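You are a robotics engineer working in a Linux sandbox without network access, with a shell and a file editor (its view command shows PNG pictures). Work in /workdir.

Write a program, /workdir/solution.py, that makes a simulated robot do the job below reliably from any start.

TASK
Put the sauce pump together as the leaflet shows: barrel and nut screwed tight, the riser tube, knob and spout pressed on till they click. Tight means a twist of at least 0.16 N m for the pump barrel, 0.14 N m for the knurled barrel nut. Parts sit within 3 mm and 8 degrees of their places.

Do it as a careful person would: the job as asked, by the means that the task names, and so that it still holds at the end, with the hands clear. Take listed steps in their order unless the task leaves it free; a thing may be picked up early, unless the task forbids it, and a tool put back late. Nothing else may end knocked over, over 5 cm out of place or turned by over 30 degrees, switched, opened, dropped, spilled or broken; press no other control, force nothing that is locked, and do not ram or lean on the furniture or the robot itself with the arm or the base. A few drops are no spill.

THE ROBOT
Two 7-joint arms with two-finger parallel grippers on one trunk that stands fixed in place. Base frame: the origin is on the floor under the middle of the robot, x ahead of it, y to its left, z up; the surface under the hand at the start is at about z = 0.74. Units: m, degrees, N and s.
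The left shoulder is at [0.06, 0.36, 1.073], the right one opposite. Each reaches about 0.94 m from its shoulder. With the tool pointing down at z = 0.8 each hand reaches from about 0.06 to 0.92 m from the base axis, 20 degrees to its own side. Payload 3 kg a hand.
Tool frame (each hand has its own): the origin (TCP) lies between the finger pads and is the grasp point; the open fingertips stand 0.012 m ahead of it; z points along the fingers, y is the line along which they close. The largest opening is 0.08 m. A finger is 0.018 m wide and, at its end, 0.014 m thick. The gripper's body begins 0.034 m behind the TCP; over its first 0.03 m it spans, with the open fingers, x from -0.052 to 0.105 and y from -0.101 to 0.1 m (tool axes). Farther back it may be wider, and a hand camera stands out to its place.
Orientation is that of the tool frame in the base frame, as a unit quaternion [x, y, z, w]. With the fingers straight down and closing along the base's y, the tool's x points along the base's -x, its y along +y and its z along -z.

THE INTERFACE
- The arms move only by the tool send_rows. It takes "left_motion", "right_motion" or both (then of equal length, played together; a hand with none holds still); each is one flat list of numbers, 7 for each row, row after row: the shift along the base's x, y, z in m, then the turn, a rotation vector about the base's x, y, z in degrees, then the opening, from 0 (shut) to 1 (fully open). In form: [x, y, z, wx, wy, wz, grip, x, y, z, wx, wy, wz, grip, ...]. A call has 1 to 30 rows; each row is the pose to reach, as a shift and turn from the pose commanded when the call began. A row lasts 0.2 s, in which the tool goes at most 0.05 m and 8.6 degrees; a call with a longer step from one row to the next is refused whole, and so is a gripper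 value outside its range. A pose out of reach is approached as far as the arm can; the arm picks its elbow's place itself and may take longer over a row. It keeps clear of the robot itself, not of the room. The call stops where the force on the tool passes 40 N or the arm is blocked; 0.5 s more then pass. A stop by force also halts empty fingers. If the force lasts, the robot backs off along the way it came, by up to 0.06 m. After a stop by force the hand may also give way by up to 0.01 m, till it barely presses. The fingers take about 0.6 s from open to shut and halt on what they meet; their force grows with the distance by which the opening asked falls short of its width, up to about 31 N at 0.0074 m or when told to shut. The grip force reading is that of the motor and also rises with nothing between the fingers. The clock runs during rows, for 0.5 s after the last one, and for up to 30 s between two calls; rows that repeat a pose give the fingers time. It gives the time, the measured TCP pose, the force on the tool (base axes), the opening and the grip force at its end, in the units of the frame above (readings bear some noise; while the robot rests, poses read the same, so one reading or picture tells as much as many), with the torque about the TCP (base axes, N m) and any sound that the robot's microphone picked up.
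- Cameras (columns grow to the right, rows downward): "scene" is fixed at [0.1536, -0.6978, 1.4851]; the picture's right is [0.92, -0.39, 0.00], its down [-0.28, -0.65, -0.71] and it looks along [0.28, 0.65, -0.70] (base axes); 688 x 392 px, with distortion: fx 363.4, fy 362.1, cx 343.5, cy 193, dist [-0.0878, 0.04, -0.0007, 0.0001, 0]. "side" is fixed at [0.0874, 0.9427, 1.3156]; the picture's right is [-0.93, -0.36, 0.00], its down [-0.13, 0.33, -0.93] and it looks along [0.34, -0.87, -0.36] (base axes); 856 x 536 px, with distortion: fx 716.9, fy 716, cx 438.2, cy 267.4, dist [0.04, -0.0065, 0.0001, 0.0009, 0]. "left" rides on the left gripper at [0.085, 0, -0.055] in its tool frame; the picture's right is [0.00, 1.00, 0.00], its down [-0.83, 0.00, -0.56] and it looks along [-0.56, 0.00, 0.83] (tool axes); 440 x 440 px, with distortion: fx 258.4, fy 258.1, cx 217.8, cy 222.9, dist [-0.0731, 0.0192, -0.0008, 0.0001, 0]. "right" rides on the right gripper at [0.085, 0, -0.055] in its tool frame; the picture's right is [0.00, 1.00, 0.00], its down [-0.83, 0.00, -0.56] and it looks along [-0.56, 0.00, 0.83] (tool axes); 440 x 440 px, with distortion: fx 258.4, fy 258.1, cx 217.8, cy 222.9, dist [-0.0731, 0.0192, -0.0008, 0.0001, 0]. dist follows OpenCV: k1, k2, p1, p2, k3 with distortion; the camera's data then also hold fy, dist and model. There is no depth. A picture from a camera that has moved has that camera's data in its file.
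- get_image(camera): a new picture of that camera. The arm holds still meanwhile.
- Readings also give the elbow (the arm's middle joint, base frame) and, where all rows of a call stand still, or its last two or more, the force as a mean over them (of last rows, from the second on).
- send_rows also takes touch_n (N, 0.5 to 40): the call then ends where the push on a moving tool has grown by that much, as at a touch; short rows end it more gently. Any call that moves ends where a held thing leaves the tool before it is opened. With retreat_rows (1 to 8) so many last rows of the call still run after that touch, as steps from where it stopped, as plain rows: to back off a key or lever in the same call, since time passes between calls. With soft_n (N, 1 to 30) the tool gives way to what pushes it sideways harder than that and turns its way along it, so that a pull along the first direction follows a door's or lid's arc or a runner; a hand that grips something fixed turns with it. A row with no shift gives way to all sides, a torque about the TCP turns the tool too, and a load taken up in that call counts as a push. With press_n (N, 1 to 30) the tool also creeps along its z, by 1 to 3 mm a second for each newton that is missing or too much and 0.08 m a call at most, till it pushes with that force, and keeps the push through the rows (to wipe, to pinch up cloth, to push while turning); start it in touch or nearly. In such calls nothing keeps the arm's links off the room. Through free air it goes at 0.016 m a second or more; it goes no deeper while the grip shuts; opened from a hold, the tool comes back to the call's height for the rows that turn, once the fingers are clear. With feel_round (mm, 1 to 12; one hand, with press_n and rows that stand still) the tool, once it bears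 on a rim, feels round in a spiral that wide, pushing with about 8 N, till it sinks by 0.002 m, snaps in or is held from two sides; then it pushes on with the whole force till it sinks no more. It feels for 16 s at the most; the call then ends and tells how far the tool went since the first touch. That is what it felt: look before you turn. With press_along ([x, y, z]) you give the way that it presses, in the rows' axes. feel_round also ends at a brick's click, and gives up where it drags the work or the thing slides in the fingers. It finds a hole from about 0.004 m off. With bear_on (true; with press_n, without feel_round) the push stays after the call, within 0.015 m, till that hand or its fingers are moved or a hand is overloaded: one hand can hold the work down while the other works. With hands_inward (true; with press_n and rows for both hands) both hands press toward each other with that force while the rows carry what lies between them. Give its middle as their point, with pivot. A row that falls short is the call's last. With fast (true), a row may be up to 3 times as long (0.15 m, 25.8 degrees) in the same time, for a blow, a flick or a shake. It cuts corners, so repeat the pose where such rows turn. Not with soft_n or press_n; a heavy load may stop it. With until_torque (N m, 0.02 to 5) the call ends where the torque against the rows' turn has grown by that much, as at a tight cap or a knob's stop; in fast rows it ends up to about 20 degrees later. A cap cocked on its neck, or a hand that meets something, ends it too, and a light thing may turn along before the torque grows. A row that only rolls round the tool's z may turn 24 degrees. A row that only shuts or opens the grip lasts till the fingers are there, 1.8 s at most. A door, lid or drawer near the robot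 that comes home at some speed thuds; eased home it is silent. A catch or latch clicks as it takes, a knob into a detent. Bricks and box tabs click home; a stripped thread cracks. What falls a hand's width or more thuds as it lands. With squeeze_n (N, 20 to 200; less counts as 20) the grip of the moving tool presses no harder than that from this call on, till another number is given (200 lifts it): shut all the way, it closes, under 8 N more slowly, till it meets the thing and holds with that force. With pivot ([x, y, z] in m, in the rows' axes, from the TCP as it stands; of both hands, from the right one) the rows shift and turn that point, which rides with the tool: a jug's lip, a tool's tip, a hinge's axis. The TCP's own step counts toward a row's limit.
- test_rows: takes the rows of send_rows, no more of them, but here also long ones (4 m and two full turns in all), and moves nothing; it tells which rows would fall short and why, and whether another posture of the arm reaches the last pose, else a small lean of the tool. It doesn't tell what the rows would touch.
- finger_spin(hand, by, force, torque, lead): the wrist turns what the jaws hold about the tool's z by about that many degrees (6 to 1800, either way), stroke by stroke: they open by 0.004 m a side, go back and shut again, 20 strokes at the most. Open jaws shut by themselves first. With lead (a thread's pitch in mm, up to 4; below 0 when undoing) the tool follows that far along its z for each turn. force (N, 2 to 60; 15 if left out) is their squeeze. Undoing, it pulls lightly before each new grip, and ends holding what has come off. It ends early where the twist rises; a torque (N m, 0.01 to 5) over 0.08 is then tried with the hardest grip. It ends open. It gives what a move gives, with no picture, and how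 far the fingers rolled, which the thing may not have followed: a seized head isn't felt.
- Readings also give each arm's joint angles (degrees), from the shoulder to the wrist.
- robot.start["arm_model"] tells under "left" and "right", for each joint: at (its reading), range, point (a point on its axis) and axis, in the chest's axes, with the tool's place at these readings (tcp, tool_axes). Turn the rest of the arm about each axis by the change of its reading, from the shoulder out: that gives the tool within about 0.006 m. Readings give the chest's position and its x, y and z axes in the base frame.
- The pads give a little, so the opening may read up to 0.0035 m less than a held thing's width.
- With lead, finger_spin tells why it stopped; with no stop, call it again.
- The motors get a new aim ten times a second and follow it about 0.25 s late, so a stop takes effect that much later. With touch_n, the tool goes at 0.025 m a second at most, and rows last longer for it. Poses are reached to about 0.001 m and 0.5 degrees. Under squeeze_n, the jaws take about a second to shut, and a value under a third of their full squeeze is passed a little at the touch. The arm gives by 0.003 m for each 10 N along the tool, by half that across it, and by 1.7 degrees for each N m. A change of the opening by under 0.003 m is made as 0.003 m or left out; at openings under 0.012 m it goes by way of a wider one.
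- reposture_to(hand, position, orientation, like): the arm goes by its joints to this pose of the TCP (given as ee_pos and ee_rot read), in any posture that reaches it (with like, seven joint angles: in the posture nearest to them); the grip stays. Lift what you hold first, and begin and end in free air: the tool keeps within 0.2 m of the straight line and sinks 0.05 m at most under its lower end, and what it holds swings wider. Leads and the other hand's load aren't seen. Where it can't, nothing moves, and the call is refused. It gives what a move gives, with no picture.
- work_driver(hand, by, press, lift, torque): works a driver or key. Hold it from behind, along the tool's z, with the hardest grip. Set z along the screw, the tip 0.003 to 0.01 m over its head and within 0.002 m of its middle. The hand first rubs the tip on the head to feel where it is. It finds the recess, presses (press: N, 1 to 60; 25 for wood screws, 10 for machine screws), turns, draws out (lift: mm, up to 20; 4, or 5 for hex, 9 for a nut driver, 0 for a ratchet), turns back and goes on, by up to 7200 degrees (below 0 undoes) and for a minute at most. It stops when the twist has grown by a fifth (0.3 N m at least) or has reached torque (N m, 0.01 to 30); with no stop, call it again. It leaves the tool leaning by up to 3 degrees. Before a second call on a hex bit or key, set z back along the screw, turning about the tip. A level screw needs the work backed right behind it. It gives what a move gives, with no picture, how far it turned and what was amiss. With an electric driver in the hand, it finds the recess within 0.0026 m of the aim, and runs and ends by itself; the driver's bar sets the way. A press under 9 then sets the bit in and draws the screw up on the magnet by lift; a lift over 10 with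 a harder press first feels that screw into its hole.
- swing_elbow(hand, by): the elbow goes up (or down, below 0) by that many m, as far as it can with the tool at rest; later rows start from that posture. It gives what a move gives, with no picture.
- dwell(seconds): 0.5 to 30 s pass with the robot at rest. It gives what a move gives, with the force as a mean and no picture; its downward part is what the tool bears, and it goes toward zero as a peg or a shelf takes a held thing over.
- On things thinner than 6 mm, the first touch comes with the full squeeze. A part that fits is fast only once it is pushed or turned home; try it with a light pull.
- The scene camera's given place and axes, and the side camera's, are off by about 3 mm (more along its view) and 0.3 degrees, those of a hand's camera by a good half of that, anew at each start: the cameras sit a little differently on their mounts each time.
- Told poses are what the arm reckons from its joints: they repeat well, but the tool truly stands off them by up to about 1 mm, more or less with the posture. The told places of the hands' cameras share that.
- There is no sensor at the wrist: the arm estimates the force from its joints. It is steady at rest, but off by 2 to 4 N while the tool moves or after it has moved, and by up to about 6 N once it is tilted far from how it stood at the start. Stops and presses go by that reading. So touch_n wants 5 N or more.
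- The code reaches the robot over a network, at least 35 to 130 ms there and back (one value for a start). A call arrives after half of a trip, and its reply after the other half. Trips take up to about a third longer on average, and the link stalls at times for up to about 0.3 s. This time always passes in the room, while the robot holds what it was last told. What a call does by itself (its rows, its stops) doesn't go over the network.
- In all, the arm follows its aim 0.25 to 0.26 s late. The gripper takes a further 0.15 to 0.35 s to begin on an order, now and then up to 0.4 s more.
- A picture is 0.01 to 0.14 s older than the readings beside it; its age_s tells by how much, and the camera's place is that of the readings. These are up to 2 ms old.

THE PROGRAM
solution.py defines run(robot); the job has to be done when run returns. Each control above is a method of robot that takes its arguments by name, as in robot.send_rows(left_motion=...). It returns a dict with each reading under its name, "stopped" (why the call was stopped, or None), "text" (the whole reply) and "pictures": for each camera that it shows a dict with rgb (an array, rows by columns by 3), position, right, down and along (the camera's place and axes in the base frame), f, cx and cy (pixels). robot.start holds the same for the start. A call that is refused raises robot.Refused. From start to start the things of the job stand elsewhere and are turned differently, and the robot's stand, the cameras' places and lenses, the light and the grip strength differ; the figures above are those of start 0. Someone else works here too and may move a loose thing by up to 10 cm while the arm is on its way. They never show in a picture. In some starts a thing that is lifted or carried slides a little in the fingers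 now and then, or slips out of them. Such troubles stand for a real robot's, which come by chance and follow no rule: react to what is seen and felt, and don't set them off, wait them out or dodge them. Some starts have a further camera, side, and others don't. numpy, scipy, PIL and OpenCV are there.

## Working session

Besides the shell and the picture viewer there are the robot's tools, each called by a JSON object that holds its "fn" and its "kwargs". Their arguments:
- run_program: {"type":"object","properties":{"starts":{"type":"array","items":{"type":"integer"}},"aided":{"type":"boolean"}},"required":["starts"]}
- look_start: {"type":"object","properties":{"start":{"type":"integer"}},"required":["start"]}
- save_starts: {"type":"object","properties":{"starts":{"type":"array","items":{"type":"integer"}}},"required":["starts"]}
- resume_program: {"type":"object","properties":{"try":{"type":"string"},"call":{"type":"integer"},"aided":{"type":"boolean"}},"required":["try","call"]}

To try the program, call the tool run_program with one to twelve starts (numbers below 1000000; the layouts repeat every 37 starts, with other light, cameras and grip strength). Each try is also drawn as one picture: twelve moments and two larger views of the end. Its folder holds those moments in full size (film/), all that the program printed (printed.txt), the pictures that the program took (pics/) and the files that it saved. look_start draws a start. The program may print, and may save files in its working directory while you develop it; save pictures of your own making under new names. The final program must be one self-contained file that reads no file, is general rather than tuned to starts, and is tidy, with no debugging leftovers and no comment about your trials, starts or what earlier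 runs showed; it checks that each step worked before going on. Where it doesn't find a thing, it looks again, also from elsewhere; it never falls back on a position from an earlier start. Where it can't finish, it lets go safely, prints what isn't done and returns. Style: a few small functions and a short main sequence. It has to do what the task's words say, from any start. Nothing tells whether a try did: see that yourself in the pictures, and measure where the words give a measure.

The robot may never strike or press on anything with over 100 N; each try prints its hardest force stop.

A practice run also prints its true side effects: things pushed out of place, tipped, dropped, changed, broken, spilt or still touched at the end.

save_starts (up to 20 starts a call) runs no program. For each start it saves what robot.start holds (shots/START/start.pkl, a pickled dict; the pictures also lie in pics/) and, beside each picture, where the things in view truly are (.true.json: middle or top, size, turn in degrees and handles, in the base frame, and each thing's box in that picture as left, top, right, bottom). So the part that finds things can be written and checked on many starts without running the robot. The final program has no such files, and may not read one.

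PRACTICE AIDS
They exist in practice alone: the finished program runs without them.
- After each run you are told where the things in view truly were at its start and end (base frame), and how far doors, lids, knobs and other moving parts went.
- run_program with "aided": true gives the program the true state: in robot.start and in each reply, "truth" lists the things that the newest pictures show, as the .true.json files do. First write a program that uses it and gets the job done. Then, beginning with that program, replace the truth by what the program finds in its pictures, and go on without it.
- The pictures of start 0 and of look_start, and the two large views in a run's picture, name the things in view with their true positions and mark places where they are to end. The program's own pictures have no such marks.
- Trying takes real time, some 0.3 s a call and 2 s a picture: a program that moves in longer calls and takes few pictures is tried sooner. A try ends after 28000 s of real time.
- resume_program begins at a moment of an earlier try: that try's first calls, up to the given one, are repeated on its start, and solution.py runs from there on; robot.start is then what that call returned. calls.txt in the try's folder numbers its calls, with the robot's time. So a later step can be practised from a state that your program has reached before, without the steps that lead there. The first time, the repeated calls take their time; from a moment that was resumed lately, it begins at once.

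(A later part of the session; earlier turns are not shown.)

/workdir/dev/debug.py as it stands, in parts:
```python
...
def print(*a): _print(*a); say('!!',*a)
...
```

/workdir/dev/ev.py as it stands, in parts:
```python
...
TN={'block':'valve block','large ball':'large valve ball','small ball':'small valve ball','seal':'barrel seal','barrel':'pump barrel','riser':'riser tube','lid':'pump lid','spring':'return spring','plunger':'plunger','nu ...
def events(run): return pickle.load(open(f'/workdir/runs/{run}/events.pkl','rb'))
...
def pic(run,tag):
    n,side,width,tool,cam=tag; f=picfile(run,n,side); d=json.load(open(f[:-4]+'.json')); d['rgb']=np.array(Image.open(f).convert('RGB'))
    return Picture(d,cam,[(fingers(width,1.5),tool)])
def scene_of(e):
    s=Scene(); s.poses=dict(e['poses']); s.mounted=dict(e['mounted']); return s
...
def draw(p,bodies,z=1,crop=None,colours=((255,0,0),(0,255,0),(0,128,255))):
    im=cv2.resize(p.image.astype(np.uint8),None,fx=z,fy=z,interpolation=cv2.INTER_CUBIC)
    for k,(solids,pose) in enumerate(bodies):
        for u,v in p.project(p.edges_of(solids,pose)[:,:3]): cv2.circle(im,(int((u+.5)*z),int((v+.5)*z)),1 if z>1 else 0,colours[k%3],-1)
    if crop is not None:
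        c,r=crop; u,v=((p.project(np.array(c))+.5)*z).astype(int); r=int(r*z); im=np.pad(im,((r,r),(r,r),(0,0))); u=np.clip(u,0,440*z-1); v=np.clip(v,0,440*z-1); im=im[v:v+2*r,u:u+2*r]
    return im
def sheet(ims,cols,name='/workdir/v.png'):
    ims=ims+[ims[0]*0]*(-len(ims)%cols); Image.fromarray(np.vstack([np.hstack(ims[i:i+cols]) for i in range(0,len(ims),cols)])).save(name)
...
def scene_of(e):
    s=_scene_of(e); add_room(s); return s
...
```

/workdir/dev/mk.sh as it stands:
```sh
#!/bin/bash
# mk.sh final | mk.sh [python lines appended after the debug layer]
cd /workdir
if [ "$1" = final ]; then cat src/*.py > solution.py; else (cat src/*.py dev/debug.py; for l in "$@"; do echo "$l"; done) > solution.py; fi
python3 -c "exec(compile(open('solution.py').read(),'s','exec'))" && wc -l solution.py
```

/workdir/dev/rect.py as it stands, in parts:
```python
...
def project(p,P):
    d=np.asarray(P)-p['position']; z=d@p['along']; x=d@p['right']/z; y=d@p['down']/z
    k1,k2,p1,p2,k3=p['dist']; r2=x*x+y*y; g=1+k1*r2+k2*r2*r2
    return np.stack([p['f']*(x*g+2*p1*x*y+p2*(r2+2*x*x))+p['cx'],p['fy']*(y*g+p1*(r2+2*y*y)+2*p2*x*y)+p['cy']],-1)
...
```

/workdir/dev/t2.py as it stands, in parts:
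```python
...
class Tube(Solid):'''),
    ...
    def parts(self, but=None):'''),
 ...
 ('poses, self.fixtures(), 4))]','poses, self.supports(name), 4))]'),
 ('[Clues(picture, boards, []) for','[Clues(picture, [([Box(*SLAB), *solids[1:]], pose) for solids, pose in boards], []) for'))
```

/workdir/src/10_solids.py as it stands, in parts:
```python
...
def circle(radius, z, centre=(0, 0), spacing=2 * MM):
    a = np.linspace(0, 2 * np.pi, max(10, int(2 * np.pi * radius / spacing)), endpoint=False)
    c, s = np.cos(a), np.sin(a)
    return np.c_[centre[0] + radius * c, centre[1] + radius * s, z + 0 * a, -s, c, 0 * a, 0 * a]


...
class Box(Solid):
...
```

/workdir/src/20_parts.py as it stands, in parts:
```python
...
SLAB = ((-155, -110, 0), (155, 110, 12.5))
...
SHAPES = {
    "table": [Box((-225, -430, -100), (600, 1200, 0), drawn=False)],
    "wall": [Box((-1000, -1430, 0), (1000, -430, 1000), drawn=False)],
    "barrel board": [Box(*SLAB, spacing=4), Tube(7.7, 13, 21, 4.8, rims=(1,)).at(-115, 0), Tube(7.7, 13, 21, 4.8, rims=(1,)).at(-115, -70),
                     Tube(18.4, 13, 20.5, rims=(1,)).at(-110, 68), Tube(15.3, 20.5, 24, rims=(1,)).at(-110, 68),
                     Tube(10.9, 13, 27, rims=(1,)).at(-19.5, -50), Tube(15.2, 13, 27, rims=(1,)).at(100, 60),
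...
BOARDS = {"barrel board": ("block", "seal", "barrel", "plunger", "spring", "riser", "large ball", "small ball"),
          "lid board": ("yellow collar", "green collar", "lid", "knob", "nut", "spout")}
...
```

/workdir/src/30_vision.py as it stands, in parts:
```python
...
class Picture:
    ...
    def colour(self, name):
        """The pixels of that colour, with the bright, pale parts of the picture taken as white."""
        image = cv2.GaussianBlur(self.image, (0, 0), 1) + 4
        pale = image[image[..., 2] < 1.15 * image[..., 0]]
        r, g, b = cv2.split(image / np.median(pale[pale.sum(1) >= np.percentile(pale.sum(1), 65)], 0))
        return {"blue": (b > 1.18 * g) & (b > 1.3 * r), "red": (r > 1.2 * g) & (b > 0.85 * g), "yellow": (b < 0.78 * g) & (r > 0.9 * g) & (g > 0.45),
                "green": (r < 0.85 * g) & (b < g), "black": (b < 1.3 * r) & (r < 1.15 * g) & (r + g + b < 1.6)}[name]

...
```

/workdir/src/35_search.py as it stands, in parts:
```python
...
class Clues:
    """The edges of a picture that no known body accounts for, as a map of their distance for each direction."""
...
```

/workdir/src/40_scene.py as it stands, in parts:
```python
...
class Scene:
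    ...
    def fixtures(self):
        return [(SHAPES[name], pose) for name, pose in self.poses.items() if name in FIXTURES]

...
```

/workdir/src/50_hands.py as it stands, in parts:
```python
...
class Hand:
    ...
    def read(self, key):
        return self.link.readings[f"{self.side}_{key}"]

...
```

```bash
cd /workdir && cat src/70_steps.py src/90_main.py; cat dev/debug.py; cat dev/refind.py dev/ev.py dev/sum.sh
```

```text
# ---------------------------------------------------------------- handling parts

def take(hand, name, tool, grasp):
    """Goes in from standing off, and grips."""
    hand.settle(standing_off(tool, 0.025))
    sink = 5 * MM * (name == "seal")
    left = hand.creep(standing_off(tool, -sink))
    if left < sink + 2.5 * MM:
        hand.jaws(grasp.shut)
        if hand.grips() and abs(hand.read("gripper_width") - grasp.width) < 3 * MM:
            hand.part, hand.grasp = name, grasp
            hand.hold = shift(*(inverse(hand.pose) @ tool)[:3, 3] * (1, 0, 1)) @ inverse(grasp.pose)
            return
    width = hand.read("gripper_width")
    hand.jaws(grasp.ready)
    hand.creep(standing_off(tool))
    raise Trouble(f"the {hand.side} hand missed the {name}: {left / MM:.0f} mm short, {width / MM:.0f} mm open")


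def measure_hold(hand, picture):
    """Fits the held part to a picture of the hand's own camera, first as if it had slid a little, then also as if it had
    slid or swung far; gives how far it has: endless if it isn't seen. The fingers hide the balls and the seal."""
    if hand.part in (*BALLS, "seal"):
        return 0
    pose, skin, slack = hand.pose @ hand.hold, part_skin(hand.part), leeway(1.5, 1.5, 1, 4) * (1, 0.1, 1, 0.1, 1, 1)
    near = [hand.pose @ shift(x * MM, 0, z * MM) @ hand.hold for x, z in ((0, 0), (5, 0), (-5, 0), (0, 5), (0, -5), (0, 10))]
    near += spun(pose, hand.grasp.frame, (-24, -12, 12, 24)) * (hand.part == "spout")
    far = [hand.pose @ motion @ hand.hold for motion in [*map(up_by, range(15, 40, 5)), *(turn(y=y) for y in range(-45, 46, 10))]]
    for guesses, enough in ((near, 0.33), (near + far, 0.2)):
        fitted, share = best_fit(SHAPES[hand.part], guesses, [picture], slack, reaches=COARSE[2:], pivot=hand.grasp.frame, favour=1.2)
        if share > enough:
            hand.hold = inverse(hand.pose) @ fitted
            return np.linalg.norm(carry(fitted, skin) - carry(pose, skin), axis=1).max()
    return np.inf


def let_down(hand, depth):
    """Lowers the held part till it rests, and lets go."""
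    hand.creep(shift(z=-depth) @ hand.aim)
    hand.scene.poses[hand.part] = hand.pose @ hand.hold
    hand.release(hand.grasp.ready)
    hand.move(shift(z=0.05) @ hand.aim)


def pick(cell, name):
    """Finds a part and lifts it; gives the hand that holds it."""
    scene, pictures = cell.scene, locate(cell, name)
    hand, tool, grasp = choose_pick(cell, name)
    if name == "lid":
        study(cell, hand)
    hand.opening = grasp.ready
    cell.use(hand).travel(standing_off(tool), tool)
    before, picture = scene.poses[name], hand.look()
    pose = scene.refine(name, before, [*pictures, picture])[0]
    correction = carry(pose @ inverse(before), tool[:3, 3]) - tool[:3, 3]
    if scene.refine(name, pose, [picture])[1] < GLIMPSED or np.linalg.norm(correction) > 5 * MM:
        raise Trouble(f"the {name} is not where it was")
    take(hand, name, shift(*correction) @ tool, grasp)
    del scene.poses[name]
    hand.move(shift(z=0.05) @ hand.aim, step=0.01)
    if measure_hold(hand, hand.look()) > 20 * MM:
        let_down(hand, 0.05)
        raise Trouble(f"the {name} does not lie in the fingers as it should")
    return hand


def meet(cell, giver):
    """Holds the part out where the other hand can reach it; gives that hand's grasp."""
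    for pose, grasp in meetings(cell.use(giver), giver.part, giver.grasp, giver.hold):
        if giver.arrives(pose, standing_off(pose, 0.08)):
            return grasp
    name = giver.part
    put_down(cell, giver)
    raise Trouble(f"the {name} can't be handed over as it is held")


def hand_over(cell, giver):
    """Passes the part to the other hand, which takes it from its top end."""
    name, taker = giver.part, giver.other
    grasp = meet(cell, giver)
    measure_hold(giver, giver.look())
    held = giver.pose @ giver.hold
    taker.opening = grasp.ready
    taker.travel(standing_off(held @ grasp.pose, 0.1), held @ grasp.pose)
    taker.move(standing_off(held @ grasp.pose))
    seen = fit(SHAPES[name], held, [taker.look()], leeway(1.5, 1.5, 1, 1), giver.bodies()[:1], COARSE[2:])[0]
    try:
        take(taker, name, seen @ grasp.pose, grasp)
    except Trouble:
        taker.move(standing_off(taker.aim, 0.06))
        raise
    giver.release(giver.grasp.ready)
    giver.move(standing_off(giver.aim, 0.08))
    measure_hold(cell.use(taker), taker.look())
    return taker


def put_down(cell, hand):
    """Stands or lays what the hand holds on the freest spot of its board."""
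    scene, skin = cell.scene, cell.use(hand).skin()
    axis = (DOWN @ hand.hold @ hand.grasp.frame)[:3, 2]
    level = swing(axis, axis * (1, 1, 0) if abs(axis[2]) < 0.5 else axis * UP) @ DOWN
    level[2, 3] = 13 * MM - carry(level, skin)[:, 2].min()
    spots = carry(scene.poses[list(BOARDS)[hand.sign < 0]], list(itertools.product(np.linspace(-0.09, 0.06, 6), np.linspace(-0.06, 0.06, 5), [0])))
    taken = cKDTree(np.vstack([carry(pose, skin_of(solids, 10 * MM)) for solids, pose in scene.screens() if solids]))
    tool = max((shift(*spot) @ turn(z=hand.easy_yaw(spot) + roll) @ level for spot in spots for roll in (0, 45, -45, 90, -90)),
               key=lambda tool: taken.query(carry(tool, skin[::3]))[0].min())
    hand.travel(shift(z=0.03) @ tool, tool)
    let_down(hand, 0.05)


def lower(hand, name, goal):
    """Lowers the part to the goal, feeling for the way in where it lands on a rim; tells whether it got there."""
    beyond, near = 0 if PLACES[name].lowest else 5 * MM, (6 if name in PRESSED else 3.5) * MM
    for feeling in (True, False):
        left = hand.creep(shift(z=goal[2, 3] - beyond - hand.aim[2, 3]) @ hand.aim) - beyond
        if left > near and feeling:
            hand.follow([hand.aim] * 3, press_n=10, feel_round=3, press_along=[0, 0, -1])
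        if hand.pose[2, 3] - goal[2, 3] < near:
            return not beyond or left > -4 * MM
    return False


def press(hand, clicks):
    """Pushes the held part down till one more click has been heard; tells whether it has."""
    rest = hand.read("contact_force")[2]
    for _ in range(12):
        if hand.link.clicks > clicks or hand.read("contact_force")[2] > rest + 31:
            break
        hand.follow([shift(z=-1.2 * MM) @ hand.aim] * 2)
    hand.follow([shift(z=hand.pose[2, 3] - hand.aim[2, 3]) @ hand.aim] * 2)
    return hand.link.clicks > clicks


def set_in(cell, hand):
    """Carries the held part to the assembly, sets it in and lets go."""
    scene, name, clicks = cell.scene, hand.part, cell.link.clicks
    for _, tool, spin in settings(cell.use(hand), name, hand.grasp, hand.hold):
        if hand.arrives(hovering(scene, name, tool, hand.hold), tool):
            break
    else:
        put_down(cell, hand)
        raise Trouble(f"the {name} can't be set in as it is held")
    picture = hand.look()
    measure_hold(hand, picture)
    if name != "lid" and not measure_block(scene, [picture], [(SHAPES[name], hand.pose @ hand.hold)]):
        raise Trouble("the block is not where it was")
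    goal = setting_in(name, scene.place(name) @ spin, hand.hold)
    above = hovering(scene, name, goal, hand.hold)
    hand.settle(above)
    if not lower(hand, name, goal) or name in PRESSED and not press(hand, clicks):
        height = hand.pose[2, 3] - goal[2, 3]
        hand.creep(shift(z=above[2, 3] - hand.aim[2, 3]) @ hand.aim)
        raise Trouble(f"the {name} did not go home; it stayed {height / MM:.0f} mm above its place")
    hand.release(loose_opening(hand.grasp))
    scene.poses[name], scene.wound[name] = scene.place(name), 0
    hand.move(shift(z=0.03) @ hand.aim, step=0.015)


def push_home(cell, name):
    """Presses on a part that stands loose in its place, with the shut fingertips."""
    scene, hand = cell.scene, cell.active
    top = np.r_[scene.place(name)[:2, 3], top_of(SHAPES[name], scene.place(name)) + 12 * MM]
    tool = min((tool_at(*top, yaw=yaw) for yaw in range(0, 360, 15)), key=lambda tool: hand.strain(tool) + crowding(tool, 0, scene.bodies(name)))
    hand.opening = 0
    hand.travel(standing_off(tool, 0.02))
    hand.creep(shift(z=-4 * MM) @ tool)
    clicked = press(hand, cell.link.clicks)
    hand.move(standing_off(tool, 0.02))
    if not clicked:
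        raise Trouble(f"the {name} did not click")


def turn_once(hand, stroke, degrees, opening, axis):
    """Grips, turns so far along the stroke and comes back open; gives the turn and the twist that the part took at its end.
    The twist shows in the wrist's torque, and in how far the arm springs back as the jaws open."""
    hand.jaws(0)
    gripped = hand.grips()
    if gripped and hand.follow(stroke[1:-2][:round(degrees / STROKE_STEP)], until_torque=0.35):
        hand.follow([about(axis, turn(z=-more)) @ hand.aim for more in (2, 4, 4)])
    loaded, torque = hand.pose, hand.read("wrist_torque")[2]
    hand.jaws(opening)
    twists = torque - hand.read("wrist_torque")[2], rotation_vector(loaded @ inverse(hand.pose))[2] / ARM_GIVE
    reached = np.argmin([turn_between(pose, hand.aim) for pose in stroke])
    hand.follow(lines(hand.aim, stroke[reached]) + stroke[reached::-1])
    return gripped * reached * STROKE_STEP, gripped * np.mean(twists)


def reach_round(cell, name, opening):
    """Brings an open hand round a screwed part; gives the hand and its stroke."""
    hand, stroke = choose_stroke(cell, name, opening)
    cell.use(hand).opening = opening
    hand.travel(*strokes_ahead(stroke))
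    if hand.creep(stroke[0]) > 3 * MM:
        raise Trouble(f"something is in the way at the {name}")
    return hand, stroke


def found_tight(twists):
    """Whether two strokes in a row have met the twist, or the last one far more than that."""
    return min(twists[-2:]) > TIGHT or twists[-1] > 2.5 * TIGHT


def screw(cell, name):
    """Turns a part clockwise till it is tight. Each stroke is centred on the block as it then stands, and short
    at the thread's end, so that it doesn't drag the block round. An arm that drifts toward its limits begins anew."""
    scene, twists, opening = cell.scene, [0], (HANDLES[name][0].width + 13) * MM
    hand, stroke = reach_round(cell, name, opening)
    while not found_tight(twists) and len(twists) < 45:
        if len(twists) > 1 and hand.arm.trace(hand.joints, stroke + stroke[::-1])[1][0] == np.inf:
            hand.move(standing_off(hand.aim))
            hand, stroke = reach_round(cell, name, opening)
        before = scene.place(name)
        if not measure_block(scene, [hand.look()]):
            break
        scene.poses[name] = scene.place(name)
        stroke = [shift(*(scene.place(name) - before)[:2, 3]) @ pose for pose in stroke]
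        hand.move(stroke[0])
        thread_left = max(0, 360 * THREAD_LENGTH / THREAD_PITCH - scene.wound[name]) * (twists[-1] < TIGHT)
        degrees, twist = turn_once(hand, stroke, thread_left + 12, opening, scene.place(name)[:3, 3])
        scene.wound[name] += degrees
        twists.append(twist)
    hand.move(standing_off(hand.aim))
    if not found_tight(twists):
        raise Trouble(f"the {name} did not get tight")


# ---------------------------------------------------------------- the job

def was_over_its_place(scene, name):
    point = scene.last_known(name)
    return point is not None and "block" in scene.poses and np.hypot(*(point - scene.place(name)[:3, 3])[:2]) < 0.03


def bring(cell, name):
    """Gets a part into its place, from wherever it is. One that was let go or lost over the assembly may be there already."""
    scene, hand = cell.scene, next((hand for hand in cell.hands if hand.part), None)
    landed = not hand and was_over_its_place(scene, name)
    if hand or landed or "block" not in scene.poses:
        study(cell, hand.other if hand else cell.active)
    if landed and (scene.wound[name] > 90 or height_in_place(cell, name) is not None):
        scene.poses[name] = scene.place(name)
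    else:
        hand = hand or pick(cell, name)
        set_in(cell, hand if hand.grasp.final else hand_over(cell, hand))


def install(cell, name):
    """Does one step of the leaflet, and tries again where something goes wrong."""
    scene, clicks = cell.scene, cell.link.clicks
    for attempt in range(TRIES):
        try:
            if attempt:
                cell.stand_back()
            bring(cell, name)
            if name in SCREWED:
                screw(cell, name)
            if name in PRESSED and cell.link.clicks == clicks:
                push_home(cell, name)
            height = height_in_place(cell, name)
            if height is not None and abs(height) < 3 * MM:
                scene.mounted[name] = inverse(scene.poses["block"]) @ scene.place(name)
                scene.poses.pop(name, None)
                return
            raise Trouble(f"the {name} is not seen in its place")
        except Trouble as trouble:
            print(f"Trying again: {trouble}.")
            cell.active.failures.append(cell.active.aim)
    raise Trouble(f"the {name} is not in its place after {TRIES} tries")


def clear_away(cell):
    for hand in sorted(cell.hands, key=lambda hand: bool(hand.part)):
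        try:
            if hand.part:
                put_down(cell, hand)
            hand.park()
        except Trouble as trouble:
            print(f"While clearing away: {trouble}.")


def run(robot):
    cell = Cell(robot)
    try:
        survey(cell)
        for name in PLACES:
            install(cell, name)
        print("The pump is assembled.")
    except Trouble as trouble:
        print(f"Stopped: {trouble}. Not done:", ", ".join(name for name in PLACES if name not in cell.scene.mounted))
    clear_away(cell)


# ======== development only
import pickle, time, traceback, os
TN={'block':'valve block','large ball':'large valve ball','small ball':'small valve ball','seal':'barrel seal','barrel':'pump barrel','riser':'riser tube','lid':'pump lid','spring':'return spring','plunger':'plunger','nut':'knurled barrel nut','knob':'plunger knob','spout':'sauce spout','yellow collar':'portion collar','green collar':'portion collar'}
class D: repo=0; n=0; truth=[]; events=[]; log=None; cell=None; clock=0; t0=time.time(); depth=0
def say(*a):
    D.log.write(f'[{D.n} {D.clock:.0f}s {time.time()-D.t0:.0f}r] '+' '.join(str(np.round(x,2)) if isinstance(x,(float,np.ndarray,np.floating)) else str(x) for x in a)+'\n'); D.log.flush()
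def vs(n,P):
    if P is None: return 'none'
    c=carry(P,middle_of(SHAPES[n])); l=[t for t in D.truth if t['name']==TN[n]]
    if not l: return f'at {c.round(3)}'
    t=min(l,key=lambda t:np.linalg.norm(c-t['centre']))
    return f"err {((c-t['centre'])*1000).round(1)} tilt {angle(P[:3,2],UP):.1f}/{t['tilt']}"+(f" yaw {wrapped(heading(P)-t['yaw']-90):.1f}" if n in('block','lid') else '')
def event(kind,name,pics,**k):
    s=D.cell.scene
    D.events.append(dict(kind=kind,name=name,n=D.n,pics=[(*p.tag,p.pose.copy()) for p in pics],poses=dict(s.poses),mounted=dict(s.mounted),truth=D.truth,**k))
_call=Link.call
def call(self,control,**a):
    D.n+=1
    try: r=_call(self,control,**a)
    except Trouble:
        D.n-=1; say('   REFUSED',control,{k:np.round(v,3).tolist() for k,v in a.items() if k in('like','position','orientation')},[self.readings[s+'_joint angles'] for s in HANDS]); raise
    D.clock=self.readings['clock']
    if r.get('truth'):
        names={t['name'] for t in r['truth']}; D.truth=[t for t in D.truth if t['name'] not in names]+r['truth']
    if control=='test_rows':
        if 'every row' not in r['text']: say('   test:',r['text'][:130].replace('\n',' | '))
    elif control!='get_image':
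        extra=[l[:170] for l in r['text'].split('\n') if (not l.startswith(('left','right','chest','clock','stops so far','hardest press')) or 'out of reach' in l) and 'changed by as much' not in l]
        if control=='reposture_to':
            d=np.abs(np.subtract(r[a['hand']+'_joint angles'],a['like'])).max(); D.repo+=1
            if d>8: say('   reposture off',a['hand'],np.round(a['like']),r[a['hand']+'_joint angles'])
        for sd in HANDS:
            if abs(r[sd+'_elbow'][1])>0.48 or abs(r[sd+'_joint angles'][2])>60: say('   POSTURE',sd,r[sd+'_joint angles'],r[sd+'_elbow'])
        if extra: say('   reply:',extra)
    return r
Link.call=call
def wrap(owner,fname,after,before=None):
    f=getattr(owner,fname) if owner else globals()[fname]
    def g(*a,**k):
        b=before(*a,**k) if before else None
        r=f(*a,**k); after(r,b,*a,**k); return r
    setattr(owner,fname,g) if owner else globals().__setitem__(fname,g)
def _look(r,b,h): r.tag=(D.n,h.side,h.read('gripper_width'),h.pose)
wrap(Hand,'look',_look)
def _find(r,b,s,n,pics,c,span): say(' find',n,span,'share',float(r[1]),vs(n,r[0])); event('find',n,pics,centre=c,span=span,result=r)
wrap(Scene,'find',_find)
_fit=fit
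def fit(solids,guess,pictures,*a,**k):
    r=_fit(solids,guess,pictures,*a,**k); who=traceback.extract_stack(limit=2)[0].name
    if who in('hand_over',):
        n=next((n for n in TN if SHAPES[n] is solids),'block')
        say('  fit',who,n,'share',float(r[1]),'moved',(r[0]-guess)[:3,3]*1000,vs(n,r[0])); event(who,n,pictures,guess=guess,result=r,pivot=k.get('pivot'))
    return r
def _hold(r,b,h,p):
    if h.part in(*BALLS,'seal'): return
    P=h.pose@h.hold; say('  hold',h.part,'share',float(agreement(SHAPES[h.part],P,[p])),'moved(tool)',(carry(h.hold,h.grasp.frame[:3,3])-carry(b,h.grasp.frame[:3,3]))*1000,'turned',float(angle(b[:3,2],h.hold[:3,2])),vs(h.part,P)); event('measure_hold',h.part,[p],guess=h.pose@b,result=(P,0),pivot=h.pose@b@h.grasp.frame)
wrap(None,'measure_hold',_hold,lambda h,p:h.hold)
_best=best_fit
def best_fit(solids,guesses,pictures,*a,**k):
    r=_best(solids,guesses,pictures,*a,**k); who=traceback.extract_stack(limit=2)[0].name
    if who=='height_in_place':
        n=next(n for n in TN if SHAPES[n] is solids); say('  sits',n,'share',float(r[1]),'off',(r[0]-guesses[0])[:3,3]*1000,vs(n,r[0])); event(who,n,pictures,result=r,guess=guesses[0])
    if who=='measure_block':
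        say('  fit',who,'share',float(r[1]),'moved',(r[0]-guesses[0])[:3,3]*1000,'turned',float(turn_between(r[0],guesses[0])),vs('block',r[0])); event(who,'block',pictures,guess=guesses[0],result=r)
    if who=='find_leaflet': say('  leaflet',float(r[1]))
    return r
_refine=Scene.refine
def refine(s,n,guess,pics,*a):
    r=_refine(s,n,guess,pics,*a); who=traceback.extract_stack(limit=2)[0].name
    if who not in('find','likeliest','<listcomp>'): say('  refine',who,n,len(pics),'share',float(r[1]),vs(n,r[0])); event('refine',n,pics,guess=guess,result=r)
    return r
Scene.refine=refine
def att(h,T): return f'{h.side} {T[:3,3].round(3)} lean {rotation_vector(swing(-UP,T[:3,2]))[:2].round()} yaw {heading(swing(T[:3,2],-UP)@T@DOWN):.0f}'
wrap(None,'choose_pick',lambda r,b,c,n:say(' pick',n,att(r[0],r[1]),'final' if r[2].final else 'PASS','cost',float(r[2].cost),'crowd',float(crowding(r[1],r[2].ready,c.scene.bodies(n)))))
wrap(None,'choose_stroke',lambda r,b,c,n,o:say(' stroke',n,att(r[0],r[1][0]),len(r[1]),'camz',float(r[1][0][2,0]),r[0].arm.posture(*strokes_ahead(r[1]))[0].round()))
wrap(None,'lower',lambda r,b,h,n,g:say('  lowered',r,att(h,g),[round(q) for q in h.read('joint angles')]))
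wrap(None,'meet',lambda r,b,c,g:say(' meeting',att(g,g.pose),att(g.other,g.pose@g.hold@r.pose),r.cost))
wrap(Hand,'creep',lambda r,b,h,g:say('  creep left',float(r*1000),'z',float(h.pose[2,3]*1000),'calls',D.n-b,'F',h.read('contact_force')),lambda *a:D.n)
wrap(Hand,'jaws',lambda r,b,h,o:say('  jaws',float(o*1000),'->',round(h.read('gripper_width')*1000,1),'Mz',b,h.read('wrist_torque')[2]),lambda h,o:h.read('wrist_torque')[2])
wrap(None,'turn_once',lambda r,b,h,s,d,o,a:say('  TW asked',float(d),'turned',float(r[0]),'twist',float(r[1])))
wrap(None,'press',lambda r,b,h,c:say('  press',r,'z',float(h.pose[2,3]*1000)))
wrap(Hand,'calibrate',lambda r,b,h,p:say(' lens',(h.lens-CAMERA[:3,3])*1000))
def _pre_install(c,n):
    say('==',n); pickle.dump(dict(poses=c.scene.poses,mounted=c.scene.mounted,hands=[(h.lens,h.opening) for h in c.hands]),open(f'state_{D.n}.pkl','wb'))
def _post_install(r,b,c,n): say(' done',n,vs(n,c.scene.place(n)))
wrap(None,'install',_post_install,_pre_install)
_print=print
def print(*a): _print(*a); say('!!',*a)
_Cell=Cell
def Cell(robot):
    D.cell=_Cell(robot); return D.cell
RESUME=None; ONLY=None
_survey=survey
def survey(cell):
    if not RESUME: return _survey(cell)
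    st=pickle.load(open(f'/workdir/runs/{RESUME[0]}/state_{RESUME[1]}.pkl','rb')); D.n=RESUME[1]
    cell.scene.poses,cell.scene.mounted=st['poses'],st['mounted']
    for h,v in zip(cell.hands,st['hands']): h.lens,h.opening=v
_install=install
def install(c,n):
    if n not in c.scene.mounted and (not ONLY or n in ONLY): _install(c,n)
_run=run
def run(robot):
    D.log=open('log.txt','w'); D.n=0; D.events=[]; D.truth=robot.start.get('truth') or []; D.t0=time.time()
    try: _run(robot)
    finally:
        say('end; repostures',D.repo); pickle.dump(D.events,open('events.pkl','wb'))
exec(open('/workdir/dev/ev.py').read())
import time,multiprocessing as mp
def err(n,P,truth):
    l=[t for t in truth if t['name']==TN[n]]
    if P is None or not l: return 999
    c=carry(P,middle_of(SHAPES[n])); t=min(l,key=lambda t:np.linalg.norm(c-t['centre']))
    a=angle(P[:3,2],UP)
    return np.linalg.norm(c-t['centre'])*1000+(0 if n in BALLS else max(0,min(abs(a-t['tilt']),abs(180-a-t['tilt']) if n in ALIKE_AT_BOTH_ENDS else 999)-5))
def one(job):
    run,i=job; e=events(run)[i]; s=scene_of(e); pics=[pic(run,t) for t in e['pics']]; t=time.time()
    P,sh=s.find(e['name'],pics,e['centre'],e['span'])
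    return run,e['n'],e['name'],e['span'],err(e['name'],e['result'][0],e['truth']),e['result'][1],err(e['name'],P,e['truth']),sh,time.time()-t
if __name__=='__main__':
    cond=eval('lambda e:'+sys.argv[1]); jobs=[(r,i) for r in sys.argv[2:] for i,e in enumerate(events(r)) if e['kind']=='find' and cond(e)]
    with mp.Pool(2) as p: res=p.map(one,jobs,1)
    for r in res:
        if r[4]>5 or r[6]>5 or r[7]<0.3: print('%s %d %s %.2f old %.1f/%.2f new %.1f/%.2f %.1fs'%r)
    print(len(res),'median err',np.median([r[6] for r in res]).round(1),'time',np.mean([r[8] for r in res]).round(1))
import os,glob,pickle,json,sys
os.environ['OMP_NUM_THREADS']='1'; os.environ['OPENBLAS_NUM_THREADS']='1'
from PIL import Image
exec(compile(''.join(open(f).read() for f in sorted(glob.glob('/workdir/src/*.py'))),'src','exec'))
np.set_printoptions(suppress=True,linewidth=200)
TN={'block':'valve block','large ball':'large valve ball','small ball':'small valve ball','seal':'barrel seal','barrel':'pump barrel','riser':'riser tube','lid':'pump lid','spring':'return spring','plunger':'plunger','nut':'knurled barrel nut','knob':'plunger knob','spout':'sauce spout','yellow collar':'portion collar','green collar':'portion collar'}
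def events(run): return pickle.load(open(f'/workdir/runs/{run}/events.pkl','rb'))
_files={}
def picfile(run,n,side):
    if run not in _files:
        calls=[l.split() for l in open(f'/workdir/runs/{run}/calls.txt') if l[0].isdigit()]
        ns=[int(c[0]) for c in calls if c[-1]=='get_image']
        fs=sorted((f for f in glob.glob(f'/workdir/runs/{run}/pics/*.png') if int(os.path.basename(f).split('_')[0])>0),key=lambda f:int(os.path.basename(f).split('_')[0]))
        _files[run]=dict(zip(ns,fs)) if len(ns)==len(fs) else print('mismatch',len(ns),len(fs))
    return _files[run][n]
def pic(run,tag):
    n,side,width,tool,cam=tag; f=picfile(run,n,side); d=json.load(open(f[:-4]+'.json')); d['rgb']=np.array(Image.open(f).convert('RGB'))
    return Picture(d,cam,[(fingers(width,1.5),tool)])
def scene_of(e):
    s=Scene(); s.poses=dict(e['poses']); s.mounted=dict(e['mounted']); return s
def vs(n,P,truth):
    if P is None: return 'none'
    c=carry(P,middle_of(SHAPES[n])); l=[t for t in truth if t['name']==TN[n]]
    if not l: return f'at {c.round(3)}'
    t=min(l,key=lambda t:np.linalg.norm(c-t['centre']))
    return f"err {((c-t['centre'])*1000).round(1)} tilt {angle(P[:3,2],UP):.1f}/{t['tilt']}"
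def draw(p,bodies,z=1,crop=None,colours=((255,0,0),(0,255,0),(0,128,255))):
    im=cv2.resize(p.image.astype(np.uint8),None,fx=z,fy=z,interpolation=cv2.INTER_CUBIC)
    for k,(solids,pose) in enumerate(bodies):
        for u,v in p.project(p.edges_of(solids,pose)[:,:3]): cv2.circle(im,(int((u+.5)*z),int((v+.5)*z)),1 if z>1 else 0,colours[k%3],-1)
    if crop is not None:
        c,r=crop; u,v=((p.project(np.array(c))+.5)*z).astype(int); r=int(r*z); im=np.pad(im,((r,r),(r,r),(0,0))); u=np.clip(u,0,440*z-1); v=np.clip(v,0,440*z-1); im=im[v:v+2*r,u:u+2*r]
    return im
def sheet(ims,cols,name='/workdir/v.png'):
    ims=ims+[ims[0]*0]*(-len(ims)%cols); Image.fromarray(np.vstack([np.hstack(ims[i:i+cols]) for i in range(0,len(ims),cols)])).save(name)
class FakeRobot:
    """kinematics only"""
    Refused=ValueError
    def __init__(s):
        s.start=pickle.load(open('/workdir/shots/0/start.pkl','rb')); s.r=dict(s.start); s.arms={h:Arm(s.start,h) for h in HANDS}
        s.q={h:np.array([s.start[h+'_joint angles']]) for h in HANDS}; s.cmd={h:s.arms[h].tools(s.q[h])[0] for h in HANDS}; s.log=[]; s.t=0
    def reply(s,h,text=''):
        T=s.cmd[h]; s.r.update({h+'_ee_pos':T[:3,3],h+'_ee_rot':Rotation.from_matrix(T[:3,:3]).as_quat(),h+'_joint angles':s.q[h][0],'stopped':None,'text':text}); return dict(s.r)
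    def send_rows(s,**a):
        h=[h for h in HANDS if h+'_motion' in a][0]; rows=np.reshape(a[h+'_motion'],(-1,7)); T0=s.cmd[h]; s.t+=0.5+0.2*len(rows)
        for r in rows:
            T=shift(*r[:3])@about(T0[:3,3],turn(*r[3:6]))@T0; s.q[h],c=s.arms[h].solve(T,s.q[h])
            if c[0]==np.inf: s.log.append(('awkward',h,s.q[h][0].round(),round(apart(s.arms[h].tools(s.q[h])[0],T)*1000)))
        s.cmd[h]=T; s.r[h+'_gripper_width']=max(rows[-1,6]*OPEN,s.held.get(h,0)); return s.reply(h)
    held={}
    def reposture_to(s,hand,position,orientation,like):
        s.q[hand]=np.array([like]).reshape(1,7); s.cmd[hand]=poses_at([position],[Rotation.from_quat(orientation).as_rotvec()])[0]; s.t+=3; s.log.append(('repo',hand)); return s.reply(hand)
def add_room(s):
    s.poses['table']=s.poses['wall']=s.poses['lid board']
_scene_of=scene_of
def scene_of(e):
    s=_scene_of(e); add_room(s); return s
def cell_of(e):
    c=Cell(FakeRobot()); c.scene.poses.update(e['poses']); c.scene.mounted.update(e['mounted']); add_room(c.scene)
    return c
def att(h,T): return f'{h.side[0]} {T[:3,3].round(2)} lean {rotation_vector(swing(-UP,T[:3,2]))[:2].round()}'
#!/bin/bash
for d in /workdir/runs/$1_start*; do echo "--- $(basename $d)"; grep -E '!!|REFUSED|POSTURE|reposture off|thud|crack' $d/log.txt | cut -c1-170; done
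```

```bash
cd /workdir && python3 - <<'E'
s=open('dev/t2.py').read()
i=s.index(",\n ('[Clues(picture, boards, []) for'")
s=s[:i]+")\nsub('55_looking.py',('[(SHAPES[board], scene.poses[board]) for board in BOARDS])','[([Box(*SLAB)], scene.poses[board]) for board in BOARDS])'))\n"
open('dev/t2.py','w').write(s)
E
python3 dev/t2.py && dev/mk.sh && time python3 dev/refind.py "e['name']=='knob'" 043_start147; grep -n "knob" runs/043_start147/log.txt | head -60
```

```text
1900 solution.py
043_start147 452 knob 0.33 old 271.3/0.41 new 270.4/0.40 4.6s
043_start147 456 knob 0.04 old 252.8/0.30 new 244.6/0.28 2.7s
043_start147 456 knob 0.04 old 241.3/0.32 new 253.5/0.31 2.8s
043_start147 463 knob 0.04 old 224.6/0.31 new 247.9/0.27 2.7s
043_start147 463 knob 0.04 old 224.7/0.31 new 234.3/0.26 2.8s
043_start147 471 knob 0.04 old 273.1/0.30 new 272.9/0.29 2.7s
043_start147 471 knob 0.04 old 265.1/0.33 new 273.3/0.31 2.8s
043_start147 481 knob 0.04 old 276.4/0.31 new 257.7/0.28 2.8s
043_start147 481 knob 0.04 old 275.6/0.31 new 272.9/0.30 2.8s
043_start147 491 knob 0.04 old 268.5/0.31 new 275.6/0.32 2.9s
043_start147 491 knob 0.04 old 265.6/0.32 new 207.6/0.34 2.9s
043_start147 499 knob 0.04 old 264.0/0.34 new 232.6/0.26 3.0s
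043_start147 499 knob 0.04 old 263.9/0.34 new 263.9/0.34 3.0s
043_start147 506 knob 0.04 old 271.9/0.33 new 258.2/0.29 3.0s
043_start147 506 knob 0.04 old 272.2/0.33 new 268.0/0.34 2.8s
17 median err 257.7 time 3.0
15:[22 36s 268r]  find knob 0.33 share 0.75 err [-1.4  1.6 -2.1] tilt 0.0/0
278:[427 897s 1390r] == knob
279:[433 909s 1403r]  find knob 0.04 share 0.84 err [-0.7  1.  -0.4] tilt 0.0/0
280:[433 909s 1406r]  pick knob right [ 0.588 -0.098  0.772] lean [ 0. -0.] yaw 22 final cost 0.67 crowd 2.57
281:[435 916s 1411r]   refine pick knob 3 share 0.82 err [-0.7  0.9 -0.1] tilt 0.0/0
282:[435 916s 1411r]   refine pick knob 1 share 0.81 err [-0.4  0.9 -0.2] tilt 0.0/0
285:[441 924s 1418r]   hold knob share 0.72 moved(tool) [-0.68 -0.04  0.21] turned 0.09 err [-0.1  0.9 -0.8] tilt 0.2/0
287:[443 928s 1423r] !! Trying again: the knob left the right hand.
288:[452 944s 1442r]  find knob 0.33 share 0.41 err [-143.  -185.2   -5.2] tilt 47.7/90
289:[456 958s 1453r]  find knob 0.04 share 0.3 err [-165.6 -159.3   -4.1] tilt 62.0/90
290:[456 958s 1454r]  find knob 0.04 share 0.32 err [-165.7 -142.8   -4.3] tilt 62.4/90
291:[456 958s 1455r]  pick knob right [ 0.469 -0.15   0.766] lean [-0. 32.] yaw 0 final cost 3.0 crowd 0.47
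292:[458 965s 1460r]   refine pick knob 3 share 0.23 err [-165.6 -142.8   -4.2] tilt 62.1/90
293:[458 965s 1460r]   refine pick knob 1 share 0.06 err [-165.8 -141.1   -4.2] tilt 64.5/90
294:[458 965s 1460r] !! Trying again: the knob is not where it was.
295:[463 978s 1471r]  find knob 0.04 share 0.31 err [-148.3 -163.8   -3.3] tilt 98.7/90
296:[463 978s 1473r]  find knob 0.04 share 0.31 err [-148.3 -163.9   -3.1] tilt 98.7/90
297:[463 978s 1475r]  pick knob right [ 0.48  -0.171  0.77 ] lean [ 0. -9.] yaw 0 PASS cost 7.45 crowd 0.23
298:[465 988s 1481r]   refine pick knob 3 share 0.22 err [-148.3 -163.9   -3.1] tilt 98.6/90
299:[465 988s 1481r]   refine pick knob 1 share 0.03 err [-148.9 -163.9   -3.2] tilt 98.6/90
300:[465 988s 1481r] !! Trying again: the knob is not where it was.
301:[471 1002s 1494r]  find knob 0.04 share 0.3 err [-175.8 -182.7  -12.1] tilt 65.8/90
302:[471 1002s 1496r]  find knob 0.04 share 0.33 err [-181.2 -165.6  -14.8] tilt 114.2/90
303:[471 1002s 1498r]  pick knob right [ 0.454 -0.173  0.759] lean [ 0. -6.] yaw -180 PASS cost 7.45 crowd 0.44
304:[474 1014s 1507r]   refine pick knob 3 share 0.26 err [-181.3 -165.8  -14.7] tilt 114.2/90
305:[474 1014s 1507r]   refine pick knob 1 share 0.09 err [-181.5 -166.   -14.8] tilt 114.5/90
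306:[474 1014s 1507r] !! Trying again: the knob is not where it was.
307:[481 1031s 1522r]  find knob 0.04 share 0.31 err [-183.9 -163.7  -32.1] tilt 123.1/90
308:[481 1031s 1523r]  find knob 0.04 share 0.31 err [-182.6 -163.4  -34.1] tilt 123.1/90
309:[481 1031s 1525r]  pick knob right [ 0.451 -0.17   0.74 ] lean [  0. -15.] yaw 0 PASS cost 7.45 crowd 1.29
310:[485 1041s 1533r]   refine pick knob 3 share 0.23 err [-182.5 -163.3  -34.4] tilt 123.1/90
311:[485 1041s 1533r]   refine pick knob 1 share 0.07 err [-182.1 -163.4  -34.3] tilt 122.2/90
312:[485 1041s 1533r] !! Trying again: the knob is not where it was.
313:[491 1056s 1547r]  find knob 0.04 share 0.31 err [-178.  -143.2  -12.6] tilt 134.8/90
314:[491 1056s 1549r]  find knob 0.04 share 0.32 err [-177.4 -139.2  -13.3] tilt 134.8/90
315:[491 1056s 1551r]  pick knob right [ 0.454 -0.146  0.761] lean [  0. -27.] yaw -179 PASS cost 7.45 crowd 0.36
316:[494 1069s 1560r]   refine pick knob 3 share 0.23 err [-177.1 -139.4  -13.5] tilt 134.7/90
317:[494 1069s 1560r]   refine pick knob 1 share 0.05 err [-176.6 -139.4  -13.6] tilt 134.3/90
318:[494 1069s 1560r] !! Trying again: the knob is not where it was.
319:[499 1085s 1574r]  find knob 0.04 share 0.34 err [-181.6 -148.9  -29.4] tilt 122.3/90
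320:[499 1085s 1576r]  find knob 0.04 share 0.34 err [-181.6 -148.8  -29.4] tilt 122.3/90
321:[499 1085s 1578r]  pick knob right [ 0.452 -0.156  0.745] lean [  0. -14.] yaw 0 PASS cost 7.45 crowd 1.38
322:[501 1094s 1585r]   refine pick knob 3 share 0.24 err [-181.6 -148.8  -29.4] tilt 122.3/90
323:[501 1094s 1585r]   refine pick knob 1 share 0.05 err [-182.  -149.9  -29.3] tilt 122.3/90
324:[501 1094s 1585r] !! Trying again: the knob is not where it was.
325:[506 1108s 1599r]  find knob 0.04 share 0.33 err [-183.9 -153.4  -40.1] tilt 124.1/90
326:[506 1108s 1601r]  find knob 0.04 share 0.33 err [-184.3 -153.4  -39.6] tilt 124.2/90
327:[506 1108s 1604r]  pick knob left [ 0.449 -0.16   0.735] lean [  0. -16.] yaw -180 PASS cost 7.45 crowd 0.99
328:[511 1123s 1619r]   refine pick knob 3 share 0.25 err [-184.7 -153.5  -39. ] tilt 124.2/90
329:[511 1123s 1619r]   refine pick knob 1 share 0.07 err [-185.2 -153.   -38.9] tilt 124.1/90
330:[511 1123s 1619r] !! Trying again: the knob is not where it was.
331:[511 1123s 1619r] !! Stopped: the knob is not in its place after 8 tries. Not done: knob, spout
real	0m27.924s
user	0m52.409s
sys	0m0.276s
```

```bash
cd /workdir && cat > dev/t3.py <<'E'
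exec(open('/workdir/dev/ev.py').read())
run='043_start147'
e=[e for e in events(run) if e['kind']=='find' and e['name']=='knob' and e['n']==452][0]
s=scene_of(e); pics=[pic(run,t) for t in e['pics']]
t=[t for t in e['truth'] if t['name']==TN['knob']][0]; print(t, e['centre'])
ims=[]
for p in pics:
    im=draw(p,[(SHAPES['knob'],e['result'][0])],1)
    u,v=p.project(np.array(t['centre'])); cv2.circle(im,(int(u),int(v)),22,(0,255,0),1)
    c=Clues(p,s.parts('knob'),s.fixtures(),'black')
    m=np.dstack([(c.nearest==0)*255,p.colour('black')*120,c.unseen*120]).astype(np.uint8)
    cv2.circle(m,(int(u),int(v)),22,(255,255,255),1)
    ims+= [im,m]
sheet(ims[::2]+ims[1::2],len(pics))
E
python3 dev/t3.py
```

```text
{'name': 'plunger knob', 'centre': [0.633, -0.007, 0.765], 'size': [0.038, 0.038, 0.024], 'yaw': 150.0, 'tilt': 90, 'foot_top_z': [0.74, 0.79]} [0.6435 0.0155 0.74  ]
```

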